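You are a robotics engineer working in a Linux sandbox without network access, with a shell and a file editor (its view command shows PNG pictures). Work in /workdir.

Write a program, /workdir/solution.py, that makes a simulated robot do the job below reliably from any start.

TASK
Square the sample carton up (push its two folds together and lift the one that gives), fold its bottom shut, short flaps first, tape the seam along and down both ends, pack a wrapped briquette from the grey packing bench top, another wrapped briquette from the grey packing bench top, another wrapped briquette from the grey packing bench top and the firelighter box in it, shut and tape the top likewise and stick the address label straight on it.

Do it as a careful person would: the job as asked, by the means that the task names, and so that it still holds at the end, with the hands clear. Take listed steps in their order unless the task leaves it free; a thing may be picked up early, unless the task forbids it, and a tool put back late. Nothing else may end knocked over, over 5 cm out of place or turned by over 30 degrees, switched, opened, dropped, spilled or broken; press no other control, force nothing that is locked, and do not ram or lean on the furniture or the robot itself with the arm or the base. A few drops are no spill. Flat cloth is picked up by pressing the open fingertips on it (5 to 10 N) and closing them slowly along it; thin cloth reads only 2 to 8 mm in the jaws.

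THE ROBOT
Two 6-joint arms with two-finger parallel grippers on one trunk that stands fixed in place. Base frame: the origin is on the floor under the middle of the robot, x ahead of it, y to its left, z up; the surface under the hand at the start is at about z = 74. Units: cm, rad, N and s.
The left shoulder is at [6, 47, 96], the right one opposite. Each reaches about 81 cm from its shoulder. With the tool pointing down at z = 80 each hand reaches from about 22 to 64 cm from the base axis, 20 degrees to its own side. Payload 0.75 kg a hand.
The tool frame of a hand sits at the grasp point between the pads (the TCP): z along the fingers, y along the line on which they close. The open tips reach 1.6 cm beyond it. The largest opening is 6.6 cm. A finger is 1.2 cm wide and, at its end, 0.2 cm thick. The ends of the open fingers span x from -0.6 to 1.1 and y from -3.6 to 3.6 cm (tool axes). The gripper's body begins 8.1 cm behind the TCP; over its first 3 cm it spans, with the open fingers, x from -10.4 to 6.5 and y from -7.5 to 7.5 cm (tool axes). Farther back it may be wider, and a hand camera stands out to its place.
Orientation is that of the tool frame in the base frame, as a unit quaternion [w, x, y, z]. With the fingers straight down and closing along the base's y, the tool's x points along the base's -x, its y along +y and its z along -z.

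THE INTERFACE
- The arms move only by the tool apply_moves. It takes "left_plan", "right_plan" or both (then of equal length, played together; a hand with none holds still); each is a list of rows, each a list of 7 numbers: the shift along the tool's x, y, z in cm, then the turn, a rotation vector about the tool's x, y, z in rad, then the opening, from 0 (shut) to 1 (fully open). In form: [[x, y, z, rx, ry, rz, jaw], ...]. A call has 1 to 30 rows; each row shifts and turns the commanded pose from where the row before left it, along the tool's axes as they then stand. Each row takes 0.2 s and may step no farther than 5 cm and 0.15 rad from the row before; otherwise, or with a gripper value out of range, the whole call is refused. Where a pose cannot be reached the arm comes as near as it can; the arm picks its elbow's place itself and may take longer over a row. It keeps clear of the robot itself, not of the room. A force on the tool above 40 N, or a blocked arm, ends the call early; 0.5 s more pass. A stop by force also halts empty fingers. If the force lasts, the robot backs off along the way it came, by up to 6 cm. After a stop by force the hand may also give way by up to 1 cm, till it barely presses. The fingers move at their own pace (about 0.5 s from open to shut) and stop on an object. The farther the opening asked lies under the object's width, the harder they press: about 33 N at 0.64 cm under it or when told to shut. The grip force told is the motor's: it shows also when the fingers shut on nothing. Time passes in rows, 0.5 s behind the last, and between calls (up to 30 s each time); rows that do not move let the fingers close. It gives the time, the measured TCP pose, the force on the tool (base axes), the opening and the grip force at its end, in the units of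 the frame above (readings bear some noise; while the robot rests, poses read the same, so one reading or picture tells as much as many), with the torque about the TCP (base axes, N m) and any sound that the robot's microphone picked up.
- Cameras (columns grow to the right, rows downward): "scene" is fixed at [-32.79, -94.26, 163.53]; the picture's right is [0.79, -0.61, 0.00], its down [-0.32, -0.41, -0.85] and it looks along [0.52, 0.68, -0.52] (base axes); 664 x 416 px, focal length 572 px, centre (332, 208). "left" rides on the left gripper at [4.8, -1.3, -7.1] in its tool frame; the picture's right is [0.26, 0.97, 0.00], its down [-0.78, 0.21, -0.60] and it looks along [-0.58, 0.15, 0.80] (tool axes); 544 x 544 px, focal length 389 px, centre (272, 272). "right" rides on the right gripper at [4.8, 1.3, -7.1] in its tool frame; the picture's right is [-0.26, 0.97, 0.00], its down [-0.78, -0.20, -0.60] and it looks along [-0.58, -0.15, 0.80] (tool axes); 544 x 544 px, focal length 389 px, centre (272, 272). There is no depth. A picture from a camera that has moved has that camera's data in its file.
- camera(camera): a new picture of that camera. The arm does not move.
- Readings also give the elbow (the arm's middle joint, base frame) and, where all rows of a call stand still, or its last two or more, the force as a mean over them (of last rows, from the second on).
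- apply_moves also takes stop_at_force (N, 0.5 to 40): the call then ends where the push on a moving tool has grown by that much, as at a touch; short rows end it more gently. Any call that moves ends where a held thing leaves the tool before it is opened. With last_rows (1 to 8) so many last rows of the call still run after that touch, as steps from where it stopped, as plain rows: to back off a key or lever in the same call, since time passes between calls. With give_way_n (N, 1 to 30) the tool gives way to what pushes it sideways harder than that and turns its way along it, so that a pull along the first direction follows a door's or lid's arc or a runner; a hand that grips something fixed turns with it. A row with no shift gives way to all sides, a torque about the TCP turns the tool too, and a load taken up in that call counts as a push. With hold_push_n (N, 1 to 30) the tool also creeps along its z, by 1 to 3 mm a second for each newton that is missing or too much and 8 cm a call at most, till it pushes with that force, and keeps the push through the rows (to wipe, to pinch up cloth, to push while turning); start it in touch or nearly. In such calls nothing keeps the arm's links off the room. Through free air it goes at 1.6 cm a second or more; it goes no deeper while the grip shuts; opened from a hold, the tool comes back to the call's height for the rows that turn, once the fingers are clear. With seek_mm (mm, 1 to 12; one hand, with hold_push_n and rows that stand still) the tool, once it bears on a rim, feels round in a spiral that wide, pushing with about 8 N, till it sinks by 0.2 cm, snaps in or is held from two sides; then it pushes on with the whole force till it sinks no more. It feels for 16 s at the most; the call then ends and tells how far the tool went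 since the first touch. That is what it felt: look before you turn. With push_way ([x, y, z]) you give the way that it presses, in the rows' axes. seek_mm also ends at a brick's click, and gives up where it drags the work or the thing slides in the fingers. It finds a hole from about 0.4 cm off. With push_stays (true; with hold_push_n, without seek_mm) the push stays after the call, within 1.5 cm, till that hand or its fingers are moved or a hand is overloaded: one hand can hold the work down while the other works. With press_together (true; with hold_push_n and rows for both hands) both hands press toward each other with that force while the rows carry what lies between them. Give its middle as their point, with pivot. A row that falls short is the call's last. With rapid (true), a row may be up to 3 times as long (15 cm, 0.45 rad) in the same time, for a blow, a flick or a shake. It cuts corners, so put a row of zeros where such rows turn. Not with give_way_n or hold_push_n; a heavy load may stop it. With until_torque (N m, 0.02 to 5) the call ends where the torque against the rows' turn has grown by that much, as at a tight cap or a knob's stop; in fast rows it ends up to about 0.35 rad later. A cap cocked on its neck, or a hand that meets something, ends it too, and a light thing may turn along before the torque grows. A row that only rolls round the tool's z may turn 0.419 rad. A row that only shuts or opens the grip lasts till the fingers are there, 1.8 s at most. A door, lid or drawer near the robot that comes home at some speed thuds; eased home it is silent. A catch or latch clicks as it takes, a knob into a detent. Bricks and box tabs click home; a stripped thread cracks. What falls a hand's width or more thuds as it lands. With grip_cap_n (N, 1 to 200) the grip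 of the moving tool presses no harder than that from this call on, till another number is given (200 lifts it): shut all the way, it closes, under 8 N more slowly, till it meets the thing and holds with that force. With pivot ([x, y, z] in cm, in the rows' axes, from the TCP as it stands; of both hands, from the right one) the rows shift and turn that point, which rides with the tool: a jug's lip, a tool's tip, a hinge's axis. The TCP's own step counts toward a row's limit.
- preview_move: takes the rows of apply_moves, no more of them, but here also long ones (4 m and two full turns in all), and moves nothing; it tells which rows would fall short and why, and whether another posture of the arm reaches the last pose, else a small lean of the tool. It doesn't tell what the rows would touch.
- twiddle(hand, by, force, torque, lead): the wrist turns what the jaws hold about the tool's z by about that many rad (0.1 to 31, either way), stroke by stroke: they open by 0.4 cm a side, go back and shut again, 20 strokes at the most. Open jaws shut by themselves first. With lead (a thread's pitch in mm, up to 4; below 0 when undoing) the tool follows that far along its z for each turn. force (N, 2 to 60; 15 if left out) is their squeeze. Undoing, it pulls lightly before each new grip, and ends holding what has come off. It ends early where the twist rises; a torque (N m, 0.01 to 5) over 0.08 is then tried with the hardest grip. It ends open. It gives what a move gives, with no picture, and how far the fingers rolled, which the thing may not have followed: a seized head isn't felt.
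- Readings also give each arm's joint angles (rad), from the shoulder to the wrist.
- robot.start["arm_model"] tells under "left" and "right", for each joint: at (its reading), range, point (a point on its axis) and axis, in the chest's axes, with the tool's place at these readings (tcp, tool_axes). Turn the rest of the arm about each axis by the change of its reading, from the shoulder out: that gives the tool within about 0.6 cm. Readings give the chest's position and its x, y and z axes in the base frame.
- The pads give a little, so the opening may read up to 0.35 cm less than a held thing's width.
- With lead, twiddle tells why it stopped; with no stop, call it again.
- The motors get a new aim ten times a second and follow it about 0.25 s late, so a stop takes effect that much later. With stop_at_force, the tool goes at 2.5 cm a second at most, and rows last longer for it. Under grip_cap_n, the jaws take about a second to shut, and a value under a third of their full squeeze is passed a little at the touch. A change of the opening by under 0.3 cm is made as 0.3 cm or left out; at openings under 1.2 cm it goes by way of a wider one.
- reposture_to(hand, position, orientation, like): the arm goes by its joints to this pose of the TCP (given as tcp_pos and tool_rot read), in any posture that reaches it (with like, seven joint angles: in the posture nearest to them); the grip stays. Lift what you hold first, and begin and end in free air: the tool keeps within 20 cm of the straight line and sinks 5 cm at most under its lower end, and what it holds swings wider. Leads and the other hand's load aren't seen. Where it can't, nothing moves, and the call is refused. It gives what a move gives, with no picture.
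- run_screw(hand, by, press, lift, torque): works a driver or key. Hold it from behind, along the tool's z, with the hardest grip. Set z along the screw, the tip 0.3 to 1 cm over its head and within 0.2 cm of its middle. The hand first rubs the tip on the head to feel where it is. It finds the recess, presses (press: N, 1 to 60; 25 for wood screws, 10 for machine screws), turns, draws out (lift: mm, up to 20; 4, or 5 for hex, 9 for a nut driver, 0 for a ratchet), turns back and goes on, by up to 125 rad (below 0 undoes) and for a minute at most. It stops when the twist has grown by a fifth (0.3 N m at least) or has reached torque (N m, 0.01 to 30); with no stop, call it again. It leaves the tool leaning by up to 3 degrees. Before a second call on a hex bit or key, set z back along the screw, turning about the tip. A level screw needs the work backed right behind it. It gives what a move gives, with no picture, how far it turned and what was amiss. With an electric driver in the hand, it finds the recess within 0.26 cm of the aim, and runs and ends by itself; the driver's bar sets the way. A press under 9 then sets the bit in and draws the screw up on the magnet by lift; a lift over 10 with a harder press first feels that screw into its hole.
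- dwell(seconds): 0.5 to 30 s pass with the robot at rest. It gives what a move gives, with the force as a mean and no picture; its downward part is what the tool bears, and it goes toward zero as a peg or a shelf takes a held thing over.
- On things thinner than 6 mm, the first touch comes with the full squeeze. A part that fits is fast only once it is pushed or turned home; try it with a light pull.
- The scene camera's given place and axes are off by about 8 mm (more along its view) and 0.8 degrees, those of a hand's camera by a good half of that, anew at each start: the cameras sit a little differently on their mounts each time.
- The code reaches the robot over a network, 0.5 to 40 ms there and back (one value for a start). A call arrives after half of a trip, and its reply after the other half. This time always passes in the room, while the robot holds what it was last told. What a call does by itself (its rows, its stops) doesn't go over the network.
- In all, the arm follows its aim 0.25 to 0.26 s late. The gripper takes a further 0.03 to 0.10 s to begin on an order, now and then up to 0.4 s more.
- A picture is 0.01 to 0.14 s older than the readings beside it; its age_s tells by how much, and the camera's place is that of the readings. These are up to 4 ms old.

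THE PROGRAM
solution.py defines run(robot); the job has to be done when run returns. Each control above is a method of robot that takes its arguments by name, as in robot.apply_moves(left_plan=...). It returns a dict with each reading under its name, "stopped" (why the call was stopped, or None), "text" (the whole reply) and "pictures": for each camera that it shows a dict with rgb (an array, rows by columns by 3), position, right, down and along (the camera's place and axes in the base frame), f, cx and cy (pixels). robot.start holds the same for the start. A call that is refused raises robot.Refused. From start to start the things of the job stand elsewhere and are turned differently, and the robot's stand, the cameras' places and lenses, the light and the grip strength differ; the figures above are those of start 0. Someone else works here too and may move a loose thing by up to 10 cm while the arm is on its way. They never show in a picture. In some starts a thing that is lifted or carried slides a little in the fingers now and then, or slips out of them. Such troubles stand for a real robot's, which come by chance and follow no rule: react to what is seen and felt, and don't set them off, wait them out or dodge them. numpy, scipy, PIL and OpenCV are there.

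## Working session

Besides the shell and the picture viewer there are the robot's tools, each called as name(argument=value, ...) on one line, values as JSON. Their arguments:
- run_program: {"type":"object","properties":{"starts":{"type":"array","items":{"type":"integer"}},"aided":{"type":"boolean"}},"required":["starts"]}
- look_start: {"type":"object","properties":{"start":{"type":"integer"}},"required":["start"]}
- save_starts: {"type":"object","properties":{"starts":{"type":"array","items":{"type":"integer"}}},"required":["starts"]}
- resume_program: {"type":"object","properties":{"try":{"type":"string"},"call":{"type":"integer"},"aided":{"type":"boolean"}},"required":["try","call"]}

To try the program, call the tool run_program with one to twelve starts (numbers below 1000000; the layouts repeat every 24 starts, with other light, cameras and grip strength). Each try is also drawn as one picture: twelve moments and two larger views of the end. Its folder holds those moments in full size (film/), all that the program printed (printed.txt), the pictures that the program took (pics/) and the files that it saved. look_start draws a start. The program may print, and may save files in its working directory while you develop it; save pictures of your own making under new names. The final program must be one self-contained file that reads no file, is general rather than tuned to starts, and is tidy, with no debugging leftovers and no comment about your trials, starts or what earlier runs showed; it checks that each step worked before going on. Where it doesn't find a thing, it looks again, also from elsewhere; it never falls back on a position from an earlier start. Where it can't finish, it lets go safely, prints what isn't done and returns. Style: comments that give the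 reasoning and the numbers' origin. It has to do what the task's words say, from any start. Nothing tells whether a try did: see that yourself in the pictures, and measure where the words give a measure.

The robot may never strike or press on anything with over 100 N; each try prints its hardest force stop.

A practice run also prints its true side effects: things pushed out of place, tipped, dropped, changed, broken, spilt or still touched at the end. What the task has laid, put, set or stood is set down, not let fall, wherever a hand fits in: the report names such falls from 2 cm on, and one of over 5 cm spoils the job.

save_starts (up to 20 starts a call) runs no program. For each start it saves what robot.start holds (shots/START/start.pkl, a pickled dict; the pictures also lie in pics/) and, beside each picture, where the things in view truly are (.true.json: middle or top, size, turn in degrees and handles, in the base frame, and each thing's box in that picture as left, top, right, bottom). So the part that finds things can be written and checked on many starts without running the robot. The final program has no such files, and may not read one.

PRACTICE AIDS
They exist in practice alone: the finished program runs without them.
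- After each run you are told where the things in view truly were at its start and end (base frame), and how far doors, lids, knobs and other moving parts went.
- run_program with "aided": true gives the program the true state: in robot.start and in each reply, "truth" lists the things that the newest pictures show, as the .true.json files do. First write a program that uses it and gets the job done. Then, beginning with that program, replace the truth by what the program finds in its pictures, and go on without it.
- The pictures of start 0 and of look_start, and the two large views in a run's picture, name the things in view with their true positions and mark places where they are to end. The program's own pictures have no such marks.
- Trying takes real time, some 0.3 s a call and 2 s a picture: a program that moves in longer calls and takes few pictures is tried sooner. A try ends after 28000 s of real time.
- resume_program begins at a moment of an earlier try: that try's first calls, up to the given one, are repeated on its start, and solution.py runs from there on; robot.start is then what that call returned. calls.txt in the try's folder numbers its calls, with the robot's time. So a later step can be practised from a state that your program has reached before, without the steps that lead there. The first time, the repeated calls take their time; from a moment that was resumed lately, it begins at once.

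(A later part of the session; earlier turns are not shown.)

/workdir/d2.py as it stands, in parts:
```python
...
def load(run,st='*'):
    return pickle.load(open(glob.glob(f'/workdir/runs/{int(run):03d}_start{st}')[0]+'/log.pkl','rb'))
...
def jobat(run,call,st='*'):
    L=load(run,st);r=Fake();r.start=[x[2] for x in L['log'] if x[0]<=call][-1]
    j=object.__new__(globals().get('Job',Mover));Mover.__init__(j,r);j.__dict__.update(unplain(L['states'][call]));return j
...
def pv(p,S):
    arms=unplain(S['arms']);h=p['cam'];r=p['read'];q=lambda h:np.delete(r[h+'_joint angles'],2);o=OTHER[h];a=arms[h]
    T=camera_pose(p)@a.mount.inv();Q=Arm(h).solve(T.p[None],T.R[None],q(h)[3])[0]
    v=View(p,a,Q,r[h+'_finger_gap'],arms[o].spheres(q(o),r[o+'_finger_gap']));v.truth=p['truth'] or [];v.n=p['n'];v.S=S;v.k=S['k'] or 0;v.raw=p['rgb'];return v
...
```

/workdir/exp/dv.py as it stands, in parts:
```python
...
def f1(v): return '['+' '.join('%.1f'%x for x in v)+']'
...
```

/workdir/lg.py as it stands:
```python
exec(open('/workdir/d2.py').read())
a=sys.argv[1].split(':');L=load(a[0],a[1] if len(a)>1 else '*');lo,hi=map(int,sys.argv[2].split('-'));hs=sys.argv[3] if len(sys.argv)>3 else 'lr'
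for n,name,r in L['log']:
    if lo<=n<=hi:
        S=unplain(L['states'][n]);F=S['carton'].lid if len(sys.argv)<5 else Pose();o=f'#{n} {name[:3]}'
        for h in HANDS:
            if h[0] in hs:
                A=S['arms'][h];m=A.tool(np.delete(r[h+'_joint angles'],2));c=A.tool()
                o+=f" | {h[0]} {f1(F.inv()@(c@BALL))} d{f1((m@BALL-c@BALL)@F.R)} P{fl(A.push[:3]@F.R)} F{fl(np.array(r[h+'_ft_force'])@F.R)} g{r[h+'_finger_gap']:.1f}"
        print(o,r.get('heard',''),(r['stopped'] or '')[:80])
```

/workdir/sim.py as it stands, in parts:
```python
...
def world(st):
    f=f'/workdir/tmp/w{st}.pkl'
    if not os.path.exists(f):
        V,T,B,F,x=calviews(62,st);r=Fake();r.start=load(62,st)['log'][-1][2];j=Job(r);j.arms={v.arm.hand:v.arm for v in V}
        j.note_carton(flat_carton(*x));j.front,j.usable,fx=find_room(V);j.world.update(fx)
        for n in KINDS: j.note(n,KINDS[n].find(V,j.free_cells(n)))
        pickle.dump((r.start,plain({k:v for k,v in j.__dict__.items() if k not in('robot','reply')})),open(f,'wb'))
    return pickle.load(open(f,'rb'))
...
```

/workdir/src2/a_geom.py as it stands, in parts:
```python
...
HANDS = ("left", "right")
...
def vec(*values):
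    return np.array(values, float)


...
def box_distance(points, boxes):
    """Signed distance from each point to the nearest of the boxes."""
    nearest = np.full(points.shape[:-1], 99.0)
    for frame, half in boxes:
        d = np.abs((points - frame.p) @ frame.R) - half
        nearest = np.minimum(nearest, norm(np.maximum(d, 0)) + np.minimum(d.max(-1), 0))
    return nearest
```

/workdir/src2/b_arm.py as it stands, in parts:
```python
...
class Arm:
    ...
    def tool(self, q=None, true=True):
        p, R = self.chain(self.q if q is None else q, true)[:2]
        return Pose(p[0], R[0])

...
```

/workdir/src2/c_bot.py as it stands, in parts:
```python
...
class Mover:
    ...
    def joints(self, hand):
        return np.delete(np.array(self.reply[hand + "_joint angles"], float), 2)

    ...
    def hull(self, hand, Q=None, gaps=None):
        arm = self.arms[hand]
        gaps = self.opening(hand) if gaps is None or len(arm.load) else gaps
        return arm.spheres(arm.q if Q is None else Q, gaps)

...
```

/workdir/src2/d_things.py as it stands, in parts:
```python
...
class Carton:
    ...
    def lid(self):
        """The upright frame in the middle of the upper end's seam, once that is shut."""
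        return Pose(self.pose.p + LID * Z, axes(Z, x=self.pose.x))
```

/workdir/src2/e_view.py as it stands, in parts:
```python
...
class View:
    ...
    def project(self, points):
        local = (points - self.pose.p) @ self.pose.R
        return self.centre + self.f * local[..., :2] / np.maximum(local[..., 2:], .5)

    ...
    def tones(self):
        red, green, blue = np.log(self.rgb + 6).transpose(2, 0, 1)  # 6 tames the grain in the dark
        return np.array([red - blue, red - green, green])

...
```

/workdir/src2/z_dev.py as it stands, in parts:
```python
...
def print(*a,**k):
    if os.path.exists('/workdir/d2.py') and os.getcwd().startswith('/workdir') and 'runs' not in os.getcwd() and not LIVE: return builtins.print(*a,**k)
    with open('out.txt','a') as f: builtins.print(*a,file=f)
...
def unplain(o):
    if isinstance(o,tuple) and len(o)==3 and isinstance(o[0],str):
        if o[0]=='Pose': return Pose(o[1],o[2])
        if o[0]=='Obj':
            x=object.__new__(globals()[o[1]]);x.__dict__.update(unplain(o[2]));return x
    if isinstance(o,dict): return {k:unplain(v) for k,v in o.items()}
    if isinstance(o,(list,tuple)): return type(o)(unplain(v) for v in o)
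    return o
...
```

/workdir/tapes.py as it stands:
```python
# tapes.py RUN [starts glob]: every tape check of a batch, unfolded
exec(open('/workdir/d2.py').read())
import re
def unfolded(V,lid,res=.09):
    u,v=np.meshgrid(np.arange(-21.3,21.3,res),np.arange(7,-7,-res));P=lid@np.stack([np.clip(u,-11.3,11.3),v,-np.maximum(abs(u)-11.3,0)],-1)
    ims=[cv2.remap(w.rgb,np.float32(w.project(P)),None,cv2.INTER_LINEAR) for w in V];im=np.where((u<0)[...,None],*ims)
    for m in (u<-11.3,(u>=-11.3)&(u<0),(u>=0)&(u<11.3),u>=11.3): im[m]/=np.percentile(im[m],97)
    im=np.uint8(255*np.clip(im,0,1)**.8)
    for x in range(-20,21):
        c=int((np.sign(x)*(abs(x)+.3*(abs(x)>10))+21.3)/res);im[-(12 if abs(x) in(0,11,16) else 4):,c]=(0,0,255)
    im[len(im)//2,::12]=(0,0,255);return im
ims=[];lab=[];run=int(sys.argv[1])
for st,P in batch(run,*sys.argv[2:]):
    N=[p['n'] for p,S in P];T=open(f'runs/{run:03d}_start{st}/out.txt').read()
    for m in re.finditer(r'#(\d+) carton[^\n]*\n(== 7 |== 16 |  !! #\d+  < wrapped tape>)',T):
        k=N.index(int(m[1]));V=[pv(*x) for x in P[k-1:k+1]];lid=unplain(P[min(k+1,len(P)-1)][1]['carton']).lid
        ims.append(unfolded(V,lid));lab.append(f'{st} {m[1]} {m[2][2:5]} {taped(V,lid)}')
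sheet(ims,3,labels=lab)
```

View /workdir/tmp/a.png

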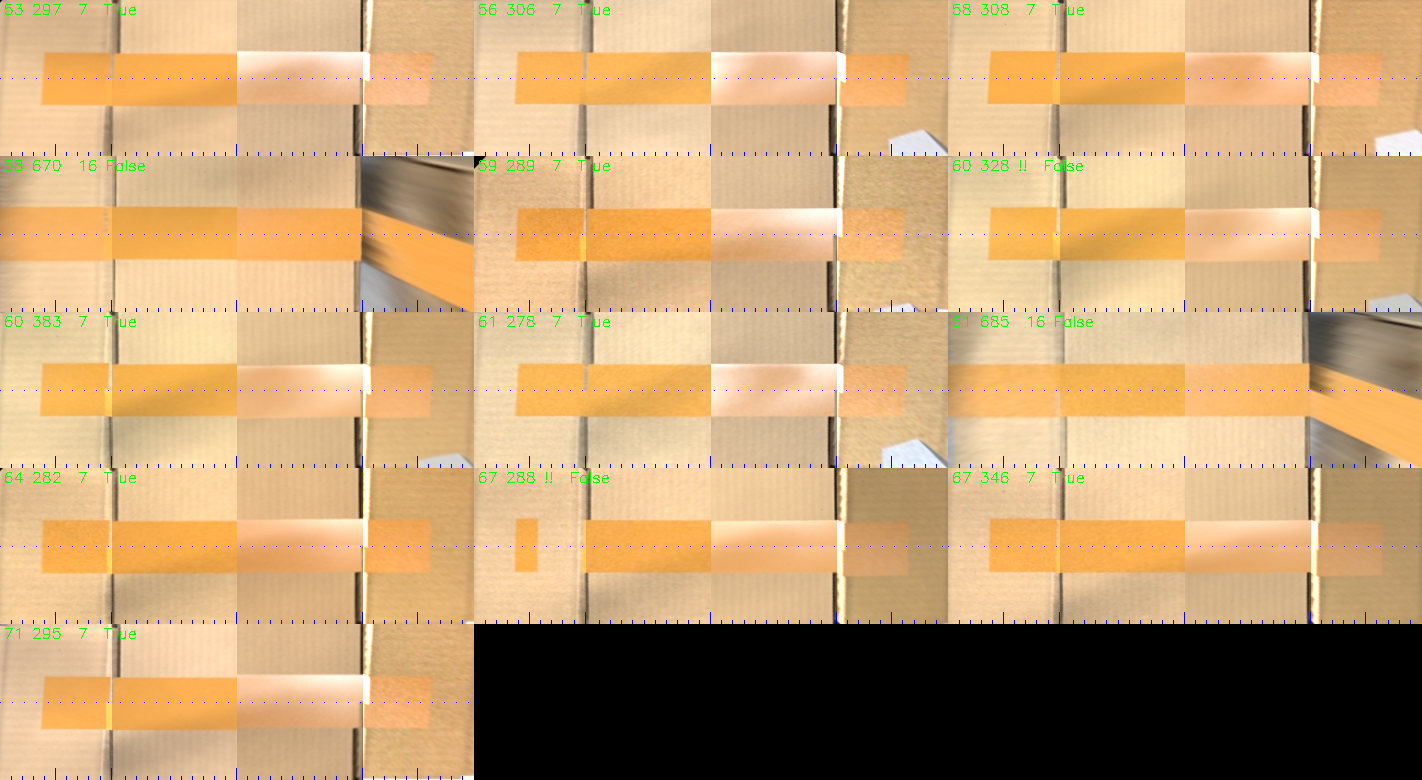

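```bash
cd /workdir; python3 - <<'E'
s=open('tapes.py').read()
s=s.replace("V=[pv(*x) for x in P[k-1:k+1]];","k0=k-2*(P[k-2][0]['cam']=='left' and P[k-3][0]['cam']=='right' and not P[k-3][1]['held']);V=[pv(*x) for x in P[k0-1:k0+1]];")
s=s.replace("        ims.append(","        if os.environ.get('S'): print(st,m[1],stats(V,lid))\n        ims.append(")
s=s.replace("ims=[];lab","""def stats(V,lid):
    o='';across=vec(-.9,-.3,.3,.9,-6,-5,5,6)[:,None,None]*Y
    for v,line in ((V[0],-11.3*X-np.outer(np.linspace(1.2,3.5,6),Z)),(V[0],np.outer(np.linspace(-10,10,20),X)),(V[1],np.outer(np.linspace(-10,10,20),X)),(V[1],11.3*X-np.outer(np.linspace(1.2,3.5,6),Z))):
        t=v.tones();u=np.float32(v.project(lid@(line+across)))
        for c in t[:2]: w=cv2.remap(np.float32(c),u,None,1);d=w[:4].mean(0)-np.median(w[4:]);o+=' %.2f'%np.percentile(d,20)
        o+=' |'
    return o
ims=[];lab""",1)
open('tapes.py','w').write(s)
E
S=1 ./py tapes.py 77;  sed -n '/== 12 /,$p' runs/077_start60/out.txt | grep -v repost| cut -c1-150 | head -8; ./py lg.py 77:60 598-634 | cut -c1-150
```

```text
53 297  0.76 0.22 | 0.80 0.23 | -0.26 -0.06 | 0.09 0.09 |
56 306  0.78 0.22 | 0.70 0.21 | -0.43 -0.18 | 0.34 0.16 |
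58 308  0.82 0.23 | 0.73 0.22 | -0.27 -0.05 | 0.08 0.09 |
58 670  0.82 0.22 | 0.78 0.22 | 0.28 0.14 | 0.23 0.14 |
59 289  0.80 0.22 | 0.80 0.23 | -0.05 0.03 | 0.28 0.13 |
60 328  0.78 0.22 | 0.79 0.22 | -0.24 -0.05 | 0.19 0.12 |
60 383  0.77 0.23 | 0.80 0.23 | -0.20 -0.03 | 0.20 0.13 |
61 278  0.80 0.23 | 0.73 0.22 | -0.37 -0.13 | 0.22 0.12 |
61 685  0.84 0.22 | 0.73 0.22 | -0.28 -0.07 | 0.32 0.15 |
64 282  0.73 0.21 | 0.82 0.22 | 0.10 0.09 | 0.32 0.14 |
67 288  -0.00 0.00 | 0.77 0.22 | -0.05 0.03 | 0.16 0.12 |
67 346  0.73 0.21 | 0.76 0.22 | 0.02 0.06 | 0.15 0.11 |
71 295  0.69 0.21 | 0.76 0.22 | -0.00 0.05 | 0.17 0.11 |
== 12 fold the top's short flaps @555 t=1214.6
  #561 carton [33.3 21.6 69.8] 87 [-44 4 2 -4] sh 0.76 err [-0.0 0.4 0.0 0.5] true 87 [-43 0 -0 -0]
  #571 carton [33.3 21.7 69.2] 87 [-44 43 0 50] sh 0.75 err [-0.1 0.3 0.0 0.4] true 87 [-43 56 -0 48]
   crease a flap [-1] -0.7  l/7: carton r6 s12 -0.7;
   crease a flap [1] -0.7  l/7: carton r6 s17 -0.7;
== 13 fold the top's long flaps @582 t=1365.9
  #589 carton [33.4 21.7 69.5] 87 [-43 84 -0 85] sh 0.74 err [-0.0 0.4 0.0 0.5] true 87 [-43 84 -0 84]
#590 r [19.7 16.1 84.2] d [ 0.8 -1.3  1.2] r4.9 F [-1. -9.  3.] g 0.0  {'right hand out of reach, approached as far as the arm can': "row 14 (row 14: 
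#598 app | l [-5.1 -10.9 5.1] d[-0.4 0.3 -0.2] P[0 4 2] F[-3 -7 0] g0.0 | r [-9.7 8.3 -1.1] d[0.2 -2.6 1.0] P[0 -4 0] F[-7 -2 0] g0.0  
#599 app | l [-5.1 -10.1 5.5] d[-0.2 0.2 -0.2] P[1 3 2] F[-4 -6 -0] g0.0 | r [-9.7 8.3 -1.1] d[0.3 -2.2 1.2] P[0 -3 0] F[-7 -2 1] g0.0  
#600 app | l [-5.1 -9.0 5.8] d[-0.1 0.0 -0.2] P[1 3 2] F[-3 -5 -0] g0.0 | r [-9.7 8.3 -1.1] d[0.3 -1.9 0.9] P[0 -3 0] F[1 0 0] g0.0  
#601 app | l [-5.1 -7.9 5.9] d[-0.1 -0.0 -0.2] P[1 3 3] F[-3 -6 -0] g0.0 | r [-9.7 8.3 -1.1] d[0.3 -1.9 0.9] P[-0 -3 0] F[1 0 0] g0.0  
#602 app | l [-5.1 -6.8 5.8] d[-0.0 -0.1 0.1] P[1 3 3] F[-3 -6 0] g0.0 | r [-9.7 8.3 -1.1] d[0.3 -1.9 0.9] P[-0 -3 0] F[4 1 0] g0.0  
#603 app | l [-5.1 -5.7 5.5] d[0.1 -0.3 0.5] P[2 4 3] F[-3 -6 2] g0.0 | r [-9.7 8.3 -1.1] d[0.3 -2.2 0.8] P[0 -4 0] F[4 1 0] g0.0  
#604 app | l [-5.1 -4.8 5.0] d[0.2 -0.7 1.1] P[1 4 2] F[-2 -8 8] g0.0 | r [-9.7 8.3 -1.1] d[0.2 -2.3 0.7] P[0 -4 0] F[-5 -2 0] g0.0  
#605 app | l [-5.1 -4.8 5.0] d[0.3 -0.6 1.2] P[1 6 -1] F[-0 -7 11] g0.0 | r [-9.7 8.3 -1.1] d[0.2 -2.9 0.7] P[-0 -5 0] F[1 -0 1] g0.0  
#606 app | l [-5.1 -4.8 5.0] d[0.3 -0.6 1.2] P[0 6 -5] F[-1 -9 13] g0.0 | r [-9.7 8.3 -1.1] d[0.3 -3.3 0.8] P[-0 -6 0] F[-1 -0 0] g0.0  
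#607 app | l [-5.1 -4.8 5.0] d[0.2 -0.5 1.2] P[-0 7 -8] F[1 -7 17] g0.0 | r [-9.7 8.3 -1.1] d[0.2 -3.8 0.5] P[-0 -6 0] F[1 1 -1] g0.0  
#608 app | l [-5.1 -4.8 5.0] d[0.2 -0.5 1.2] P[-1 7 -12] F[1 -9 21] g0.0 | r [-9.7 8.3 -1.1] d[0.2 -3.9 0.5] P[-0 -7 0] F[1 1 0] g0.0  
#609 app | l [-5.1 -4.8 5.0] d[0.2 -0.5 1.2] P[-1 7 -13] F[1 -9 22] g0.0 | r [-9.7 8.3 -1.1] d[0.2 -3.9 0.5] P[-0 -6 0] F[-1 -2 -0] g0.0  
#610 app | l [-5.1 -4.8 5.0] d[0.2 -0.5 1.2] P[-2 6 -14] F[1 -10 23] g0.0 | r [-9.7 8.3 -1.1] d[0.1 -3.6 0.5] P[0 -5 0] F[-1 -1 0] g0.0  
#611 app | l [-5.1 -4.8 5.0] d[0.2 -0.5 1.2] P[-2 5 -14] F[0 -8 22] g0.0 | r [-9.7 8.3 -1.1] d[0.2 -3.3 0.7] P[-0 -5 0] F[-6 -1 -0] g0.0  
#612 app | l [-5.1 -4.8 5.0] d[0.2 -0.5 1.2] P[-2 5 -14] F[0 -9 22] g0.0 | r [-9.7 8.3 -1.1] d[0.1 -3.0 0.6] P[-0 -4 0] F[-3 -2 0] g0.0  
#613 app | l [-5.1 -4.8 5.0] d[0.2 -0.5 1.2] P[-2 4 -14] F[2 -6 22] g0.0 | r [-9.7 8.3 -1.1] d[0.1 -2.7 0.7] P[0 -4 0] F[-2 -1 -0] g0.0  
#614 app | l [-5.1 -4.8 5.0] d[0.2 -0.5 1.2] P[-2 4 -14] F[2 -7 22] g0.0 | r [-9.7 8.3 -1.1] d[0.1 -2.6 0.7] P[-0 -4 0] F[-5 -1 1] g0.0  
#615 app | l [-5.1 -4.8 5.0] d[0.2 -0.6 1.2] P[-2 4 -14] F[0 -8 21] g0.0 | r [-9.7 8.3 -1.1] d[0.2 -2.3 1.0] P[-0 -3 0] F[-7 -3 1] g0.0  
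#616 app | l [-5.1 -4.8 5.0] d[0.2 -0.6 1.2] P[-2 3 -14] F[0 -9 22] g0.0 | r [-9.7 8.3 -1.1] d[0.3 -2.2 1.0] P[0 -3 0] F[1 1 0] g0.0  
#617 app | l [-5.1 -4.8 5.0] d[0.2 -0.6 1.2] P[-2 3 -14] F[0 -10 22] g0.0 | r [-9.7 8.3 -1.1] d[0.3 -2.3 1.0] P[0 -3 0] F[0 -0 0] g0.0  
#618 app | l [-5.1 -4.8 5.0] d[0.2 -0.6 1.2] P[-2 3 -14] F[-0 -9 24] g0.0 | r [-9.7 8.3 -1.1] d[0.3 -2.3 1.0] P[0 -3 0] F[1 -0 1] g0.0  
#619 app | l [-5.1 -4.8 5.0] d[0.2 -0.6 1.1] P[-2 3 -14] F[-0 -10 23] g0.0 | r [-9.7 8.3 -1.1] d[0.3 -2.3 1.0] P[-0 -3 0] F[0 0 -0] g0.0  
#620 app | l [-5.1 -4.8 5.0] d[0.2 -0.6 1.1] P[-2 3 -14] F[0 -10 23] g0.0 | r [-9.7 8.3 -1.1] d[0.3 -2.3 1.0] P[0 -3 0] F[1 1 0] g0.0  
#621 app | l [-5.1 -4.8 5.0] d[0.2 -0.6 1.1] P[-2 3 -14] F[-1 -10 22] g0.0 | r [-9.7 8.3 -1.1] d[0.3 -2.3 1.0] P[0 -3 0] F[-0 0 0] g0.0  
#622 app | l [-5.1 -4.8 5.0] d[0.2 -0.6 1.1] P[-2 3 -14] F[0 -9 22] g0.0 | r [-9.7 8.3 -1.1] d[0.3 -2.3 1.0] P[0 -3 0] F[0 -0 -0] g0.0  
#623 app | l [-5.1 -4.8 5.0] d[0.2 -0.6 1.1] P[-2 3 -14] F[0 -10 22] g0.0 | r [-9.7 8.3 -1.1] d[0.3 -2.3 1.0] P[-0 -3 0] F[-0 -0 0] g0.0  
#624 app | l [-5.1 -4.8 5.0] d[0.2 -0.6 1.1] P[-2 3 -14] F[0 -9 23] g0.0 | r [-9.7 8.3 -1.1] d[0.3 -2.2 1.0] P[-0 -3 0] F[-0 -0 0] g0.0  
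#625 app | l [-5.1 -4.8 5.0] d[0.2 -0.6 1.1] P[-2 3 -14] F[0 -9 23] g0.0 | r [-9.7 8.3 -1.1] d[0.3 -2.2 1.0] P[0 -3 0] F[0 -1 -0] g0.0  
#626 app | l [-5.1 -4.8 5.0] d[0.2 -0.6 1.1] P[-2 3 -14] F[-1 -9 22] g0.0 | r [-9.7 8.3 -1.1] d[0.3 -2.2 1.0] P[0 -3 0] F[-1 0 0] g0.0  
#627 app | l [-5.1 -4.8 5.0] d[0.2 -0.6 1.1] P[-2 3 -14] F[0 -9 22] g0.0 | r [-9.7 8.3 -1.1] d[0.3 -2.2 1.0] P[-0 -3 0] F[-1 0 1] g0.0  
#628 app | l [-5.1 -4.8 5.0] d[0.2 -0.6 1.1] P[-2 3 -14] F[1 -9 22] g0.0 | r [-9.7 8.3 -1.1] d[0.3 -2.2 1.0] P[0 -3 0] F[-1 -0 1] g0.0  
#629 app | l [-5.1 -4.8 5.0] d[0.2 -0.6 1.1] P[-2 3 -14] F[-0 -8 22] g0.0 | r [-9.7 8.3 -1.1] d[0.3 -2.2 1.0] P[0 -3 0] F[1 1 0] g0.0  
#630 app | l [-5.1 -4.8 5.0] d[0.2 -0.6 1.1] P[-2 4 -14] F[-0 -8 23] g0.0 | r [-9.7 8.3 -1.1] d[0.3 -2.2 1.0] P[0 -3 0] F[1 0 1] g0.0  
#631 app | l [-5.1 -4.8 5.0] d[0.2 -0.6 1.1] P[-2 4 -14] F[0 -9 22] g0.0 | r [-9.7 8.3 -1.1] d[0.3 -2.2 1.0] P[0 -3 0] F[1 0 0] g0.0  
#632 app | l [-5.1 -4.8 5.0] d[0.2 -0.6 1.1] P[-2 4 -14] F[1 -9 22] g0.0 | r [-9.7 8.3 -1.1] d[0.3 -2.2 1.0] P[-0 -3 0] F[1 1 1] g0.0  
#633 app | l [-5.1 -1.7 8.4] d[0.2 -0.1 -0.1] P[0 0 0] F[2 3 -1] g0.0 | r [-9.7 8.3 -1.1] d[0.1 -0.4 0.8] P[0 -0 0] F[-4 -2 -0] g0.0  
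#634 app | l [-5.1 -1.7 8.4] d[0.2 -0.0 -0.1] P[0 0 0] F[2 2 -2] g0.0 | r [-9.7 10.1 -1.1] d[-0.1 0.1 0.5] P[0 0 0] F[-7 -3 -0] g0.0  
```

```bash
cd /workdir; grep -h -o "^#[0-9]* [lr] .*out of reach.*" runs/077_*/out.txt | wc -l; for d in runs/077_*; do awk -v s=${d##*start} '/^==/{k=$2} /out of reach/{i=index($0,"out of reach"); if (substr($0,i-11,5)~($2=="l"?"left":"right")) print s,"k"k,$1,$2,substr($0,index($0,"["),19),substr($0,i+49,110)}' $d/out.txt; done
```

```text
5
60 k13 #590 r [19.7 16.1 84.2] d  "row 14 (row 14: the arm would meet the robot's body; short by 0.9 cm and 0.035 rad)"}
61 k7 #291 r [30.6  6.  79.7] d  "row 21 (row 21: the arm would meet the robot's body; short by 0.3 cm and 0.0 rad)"}
61 k7 #295 r [33.6 -0.1 97.4] d  "row 4 (row 4: the arm can't take that pose from this posture; short by 0.3 cm and 0.052 rad)"}
64 k5 #216 l [ 38.8  35.3 116.9] "row 27 (row 27: the arm can't take that pose from this posture; short by 0.6 cm and 0.052 rad)"}
```

```bash
cd /workdir; sed -n '/== 7 /,/== 8/p' runs/077_start61/out.txt | cut -c1-200; ./py lg.py 77:61 286-296 lr w | cut -c1-150;  sed -n '/== 4 /,/== 5/p' runs/077_start70/out.txt | cut -c1-170 | head -8; ./py lg.py 77:70 184-194 | cut -c1-150; cat > tmp/cl.py <<'E'
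exec(open('/workdir/d2.py').read())
for a in sys.argv[1:]:
    run,st,n,h=a.split(':');j=jobat(run,int(n),st);h=HANDS[h=='r'];q=j.joints(h);c,r=j.hull(h,q);o=f'{a} q{q}'
    for n,b in j.world.items():
        d=box_distance(c,b)[0]-r
        if d.min()<2.5: o+=f' {n} s{d.argmin()} {d.min():.1f} at {f1(c[0,d.argmin()])};'
    print(o)
E
./py tmp/cl.py 77:60:590:r 77:61:291:r 77:61:295:r 77:64:216:l 77:70:193:r 77:70:267:l
```

```text
== 7 turn the carton over and open its top @278 t=666.5
  #284 carton [36.6 19.2 64.7] 88 [90 86 90 87] sh 0.83 err [0.1 0.2 0.0 -0.1] true 88 [90 97 90 98]
#285 reposture left [ 0.    0.01  0.    0.01 -0.   -0.    0.  ]
#286 reposture right [ 0.    0.02  0.    0.01 -0.    0.    0.  ]
#291 l [43.4 33.8 80. ] d [-0.5 -2.1  0.4] r1.2 F [0. 4. 5.] g 6.56  {'right hand out of reach, approached as far as the arm can': "row 21 (row 21: the arm would meet the robot's body; short by 0.3 cm
#291 r [30.6  6.  79.7] d [0.1 3.1 0.8] r1.7 F [-6. -9.  5.] g 6.59  {'right hand out of reach, approached as far as the arm can': "row 21 (row 21: the arm would meet the robot's body; short by 0.3 cm
#292 reposture left [-0.01  0.01  0.    0.    0.   -0.   -0.  ]
  !! #292  < wrapped open_top stand go go play settle call call _answer>
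Trying to turn the carton over and open its top: it found no way there; nothing moved.
#293 reposture left [ 0.    0.02  0.    0.   -0.   -0.    0.  ]
#295 r [33.6 -0.1 97.4] d [ -1.3   7.8 -12.7] r32.2 F [ 0.  1. -1.] g 6.59  {'right hand out of reach, approached as far as the arm can': "row 4 (row 4: the arm can't take that pose from this posture;
#296 reposture right [ 0.04  0.14  0.   -0.09  0.51 -0.19 -0.58]
  #303 carton [37.1 20.5 65.7] 88 [2 -0 1 -1] sh 0.83 err [0.0 0.1 0.0 -0.1] true 88 [1 0 1 -0]
  #327 carton [37.2 20.5 65.7] 88 [-45 3 1 -1] sh 0.82 err [0.0 0.1 0.0 -0.0] true 88 [-44 0 1 -0]
== 8 pack the first briquette @327 t=754.8
#286 rep | l [37.5 38.3 104.4] d[0.0 -0.0 -0.0] P[0 0 0] F[0 -1 0] g6.6 | r [32.4 -0.3 103.7] d[0.2 0.1 0.2] P[0 0 0] F[1 2 0] g6.6  
#287 app | l [42.7 32.4 86.5] d[0.2 0.1 0.1] P[0 0 0] F[-4 1 2] g6.6 | r [32.6 -0.2 103.9] d[-0.1 -0.1 -0.0] P[0 0 0] F[0 2 1] g6.6  
#288 app | l [42.7 32.4 86.5] d[0.3 0.1 0.1] P[0 0 0] F[-2 -0 1] g6.6 | r [36.8 -1.3 82.5] d[0.0 -0.2 0.1] P[0 0 0] F[-0 1 2] g6.6  
#289 app | l [42.7 32.4 86.5] d[0.2 -0.0 0.1] P[0 0 0] F[-2 0 0] g6.6 | r [30.4 6.1 86.5] d[-0.1 -0.1 -0.2] P[0 0 0] F[-0 1 -2] g6.6  
#290 app | l [41.3 30.6 86.9] d[0.2 0.3 -0.1] P[-4 -9 -0] F[4 9 -2] g6.6 | r [32.3 8.8 87.1] d[-0.3 0.3 0.6] P[4 9 0] F[-6 -10 3] g6.6  
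#291 app | l [42.9 33.3 79.1] d[-0.5 -2.1 0.4] P[0 0 0] F[0 4 5] g6.6 | r [31.2 6.8 79.0] d[0.1 3.1 0.8] P[0 0 0] F[-6 -9 5] g6.6  
#292 rep | l [42.9 33.3 79.1] d[-0.6 -2.0 0.3] P[0 0 0] F[2 1 2] g6.6 | r [31.2 6.8 79.0] d[0.2 3.1 0.8] P[0 0 0] F[-3 -5 3] g6.6  
#293 rep | l [41.8 31.0 79.1] d[0.6 0.6 0.2] P[0 0 0] F[1 1 -1] g6.6 | r [31.2 6.8 79.0] d[0.9 2.9 0.8] P[0 0 0] F[-3 -6 2] g6.6  
#294 app | l [42.3 31.3 79.4] d[0.1 0.2 -0.0] P[0 0 0] F[-0 1 0] g6.6 | r [31.2 6.8 84.0] d[1.0 2.9 -0.4] P[0 0 0] F[2 4 -3] g6.6  
#295 app | l [42.3 31.3 79.4] d[0.1 0.2 -0.0] P[0 0 0] F[-0 0 -0] g6.6 | r [33.3 0.3 96.3] d[-0.7 8.0 -12.6] P[0 0 0] F[0 1 -1] g6.6  
#296 rep | l [42.3 31.3 79.4] d[0.1 0.2 0.0] P[0 0 0] F[-1 0 -1] g6.6 | r [33.3 0.3 96.3] d[-2.8 4.8 -11.9] P[0 0 0] F[1 5 -3] g6.6  
== 4 fold the bottom's long flaps @144 t=321.2
  #151 carton [33.8 24.5 72.2] 87 [-2 84 -2 85] sh 0.81 err [-0.7 -0.1 0.0 0.1] true 88 [-1 97 -1 97]
  #177 carton [34.1 24.8 62.8] 90 [55 84 -3 85] sh 0.71 err [-0.7 0.0 0.0 0.2] true 90 [54 97 -1 97]
#193 l [33.3 19.  94.3] d [1.  0.  0.8] r2.3 F [0. 1. 1.] g 0.0 stopped in row 1 (right hand): the arm was blocked (hand on something outside); the comman 
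#193 r [23.2 23.2 90.1] d [-5.7  1.1 -0.9] r5.1 F [-1.  5. -2.] g 0.0 stopped in row 1 (right hand): the arm was blocked (hand on something outside); the comman 
  !! #193  < wrapped fold_long swing_long go go play>
Trying to fold the bottom's long flaps: stopped in row 1 (right hand): the arm was blocked (hand on something outside); the commanded pose is now the measured one.
#194 reposture left [ 0.    0.01  0.    0.01 -0.    0.    0.  ]
#184 app | l [-5.5 -6.7 5.8] d[0.0 0.3 -0.2] P[-1 4 -3] F[-1 -8 2] g0.0 | r [-5.5 8.3 -2.1] d[-0.1 0.2 -0.4] P[0 -4 0] F[6 8 -3] g0.0  
#185 app | l [-5.5 -5.7 5.5] d[-0.0 0.1 0.1] P[-1 3 -3] F[-2 -9 3] g0.0 | r [-5.5 8.3 -2.1] d[-0.1 0.6 -0.3] P[0 -3 0] F[2 5 -1] g0.0  
#186 app | l [-5.5 -4.7 5.0] d[0.1 -0.2 0.2] P[-1 3 -3] F[-1 -10 4] g0.0 | r [-5.5 8.3 -2.1] d[-0.3 1.5 -0.2] P[0 -3 0] F[6 9 -2] g0.0  
#187 app | l [-5.5 -4.0 4.5] d[0.2 -0.3 0.3] P[-1 3 -4] F[-1 -11 5] g0.0 | r [-5.5 8.3 -2.1] d[-0.5 2.3 -0.2] P[-0 -3 0] F[3 8 -2] g0.0  
#188 app | l [-5.5 -3.4 4.0] d[0.2 -0.4 0.4] P[-1 3 -6] F[-1 -12 6] g0.0 | r [-5.5 8.3 -2.1] d[-0.8 3.1 -0.5] P[-0 -3 0] F[3 10 -3] g0.0  
#189 app | l [-5.5 -2.9 3.4] d[0.1 -0.5 0.4] P[-2 3 -7] F[1 -9 7] g0.0 | r [-5.5 8.3 -2.1] d[-0.9 3.8 -0.5] P[-0 -3 0] F[2 10 -4] g0.0  
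#190 app | l [-5.5 -2.4 2.7] d[0.3 -0.6 0.4] P[-2 3 -9] F[1 -11 8] g0.0 | r [-5.5 8.3 -2.1] d[-1.1 4.6 -0.6] P[-0 -3 0] F[-1 11 -3] g0.0  
#191 app | l [-5.5 -2.1 2.0] d[0.4 -0.6 0.4] P[-2 4 -10] F[2 -13 8] g0.0 | r [-5.5 8.3 -2.1] d[-1.3 5.2 -0.6] P[-0 -4 0] F[3 14 -3] g0.0  
#192 app | l [-5.5 -1.8 1.2] d[0.4 -0.9 0.8] P[-3 5 -11] F[1 -16 14] g0.0 | r [-5.5 8.3 -2.1] d[-1.4 5.4 -0.6] P[0 -5 0] F[2 13 -4] g0.0  
#193 app | l [-5.5 -1.8 1.2] d[0.5 -0.9 0.8] P[-3 7 -13] F[1 0 1] g0.0 | r [-5.5 8.3 -2.1] d[-1.5 5.7 -0.9] P[-0 -6 0] F[4 3 -2] g0.0  stopped in row 
#194 rep | l [-5.0 -2.7 2.0] d[0.0 0.0 -0.0] P[0 0 0] F[0 -1 0] g0.0 | r [-7.0 14.0 -3.1] d[-0.0 0.1 0.1] P[0 0 0] F[4 3 -1] g0.0  
77:60:590:r q[ 1.52  0.99  0.81 -0.73  1.2  -0.12] robot s3 1.7 at [17.9 14.9 86.3]; carton s6 0.6 at [21.3 14.8 84.5];
77:61:291:r q[ 1.27  0.79  1.7   0.34 -0.54 -0.65] robot s17 1.7 at [21.2 5.0 81.9]; carton s0 -0.3 at [28.4 11.1 78.6];
77:61:295:r q[ 1.18  0.63  1.65  1.03 -0.05 -1.2 ] carton s0 0.7 at [29.5 9.6 83.5];
77:64:216:l q[ 0.25 -0.68  2.4  -0.93  0.02  1.54]
77:70:193:r q[ 1.59  1.11  0.71 -1.27  0.81 -0.01] robot s17 1.0 at [10.1 17.5 86.4];
77:70:267:l q[ 0.12 -0.79  2.48  1.87  0.16 -1.39] carton s44 1.0 at [38.7 33.8 98.9];
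```

```bash
cd /workdir; cat > tmp/sw.py <<'E'
exec(open('/workdir/d2.py').read())
# largest give of the right hand in each swing of a long flap
for d in sorted(glob.glob(f'runs/{int(sys.argv[1]):03d}_start*')):
    st=d.split('start')[1];L=load(sys.argv[1],st);o=st;cur=[]
    for n,name,r in L['log']:
        S=L['states'][n]
        if S.get('k') not in(4,7,13): continue
        A=unplain(S['arms']);F=unplain(S['carton']).lid
        if A['left'].push.any() and A['left'].gap==0:
            a=A['right'];cur.append(((a.tool(np.delete(r['right_joint angles'],2)).p-a.tool().p)@F.y,a.push[:3]@F.y))
        elif cur: c=np.array(cur);o+=f' | k{S["k"]} n{len(c)} {c[:,0].min():.1f}..{c[:,0].max():.1f} end {c[-1,0]:.1f}';cur=[]
    print(o)
E
./py tmp/sw.py 77; for s in 53 59 70; do awk '/^== [345] /{print} /carton \[/{if(k)print substr($0,1,36)} /^== 3/{k=1} /^== 5/{exit}' runs/077_start$s/out.txt | tr '\n' ' '; echo; done
```

```text
53 | k4 n14 -0.0..0.4 end 0.4 | k4 n14 0.2..1.6 end 1.1 | k7 n12 0.2..0.3 end 0.3
56 | k4 n14 -0.0..0.6 end 0.3 | k4 n14 -0.2..1.4 end 1.3 | k7 n12 -0.0..0.1 end 0.1
58 | k4 n14 -0.2..0.2 end -0.0 | k4 n14 -0.2..1.4 end 1.3 | k7 n12 -0.1..0.0 end -0.0 | k13 n19 -1.3..0.4 end 0.2 | k13 n14 -0.3..-0.1 end -0.3
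59 | k4 n14 -0.1..0.3 end 0.2 | k4 n14 -0.0..1.7 end 1.7 | k7 n12 -0.2..-0.0 end -0.0
60 | k4 n14 0.2..0.7 end 0.5 | k4 n14 -0.7..1.2 end 1.0 | k7 n12 -0.0..0.1 end 0.0 | k13 n38 -3.9..-0.7 end -2.2
61 | k4 n14 -0.2..0.3 end 0.3 | k4 n14 -0.9..0.6 end 0.6 | k7 n12 -0.0..0.1 end 0.1 | k13 n20 -0.7..1.5 end 1.4 | k13 n14 -0.3..-0.1 end -0.1
64 | k4 n14 -0.4..0.3 end -0.1 | k4 n14 -0.9..0.3 end -0.6 | k7 n12 0.0..0.2 end 0.2
65
67 | k4 n14 -0.5..0.1 end -0.4 | k4 n14 -0.9..0.1 end -0.1 | k7 n12 0.0..0.1 end 0.1
69
70 | k4 n14 -0.4..0.0 end -0.1 | k4 n12 -0.1..5.6 end 5.6 | k4 n13 -0.1..0.3 end 0.3
71 | k4 n14 -0.0..0.4 end 0.4 | k4 n14 -0.0..1.4 end 1.4 | k7 n12 0.1..0.1 end 0.1
== 3 fold the bottom's short flaps @119 t=233.4   #125 carton [36.6 19.4 82.0] 88 [0   #137 carton [35.6 21.1 70.7] 93 [1   #147 carton [36.0 21.3 68.6] 87 [1 == 4 fold the bottom's long flaps @156 t=334.1   #163 carton [35.8 20.5 68.2] 87 [1   #189 carton [35.2 20.5 66.4] 87 [5   #215 carton [35.4 20.6 67.8] 87 [5 == 5 tack the bottom shut @215 t=472.8 
== 3 fold the bottom's short flaps @107 t=212.2   #113 carton [35.4 23.3 80.0] 88 [0   #126 carton [33.8 23.2 70.8] 92 [-   #137 carton [34.1 23.5 66.8] 88 [- == 4 fold the bottom's long flaps @146 t=321.5   #153 carton [34.2 22.5 68.6] 88 [-   #179 carton [33.7 22.6 67.4] 88 [5   #205 carton [33.8 22.6 68.5] 88 [5 == 5 tack the bottom shut @205 t=465.2 
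== 3 fold the bottom's short flaps @105 t=218.2   #111 carton [35.7 29.3 75.0] 88 [0   #125 carton [33.7 25.3 70.3] 97 [0   #135 carton [34.1 25.4 68.8] 92 [- == 4 fold the bottom's long flaps @144 t=321.2   #151 carton [33.8 24.5 72.2] 87 [-   #177 carton [34.1 24.8 62.8] 90 [5   #208 carton [29.6 27.0 63.1] 87 [5   #219 carton [34.1 25.0 72.2] 89 [7   #245 carton [34.1 25.0 71.8] 90 [7 == 5 tack the bottom shut @245 t=532.0 
```

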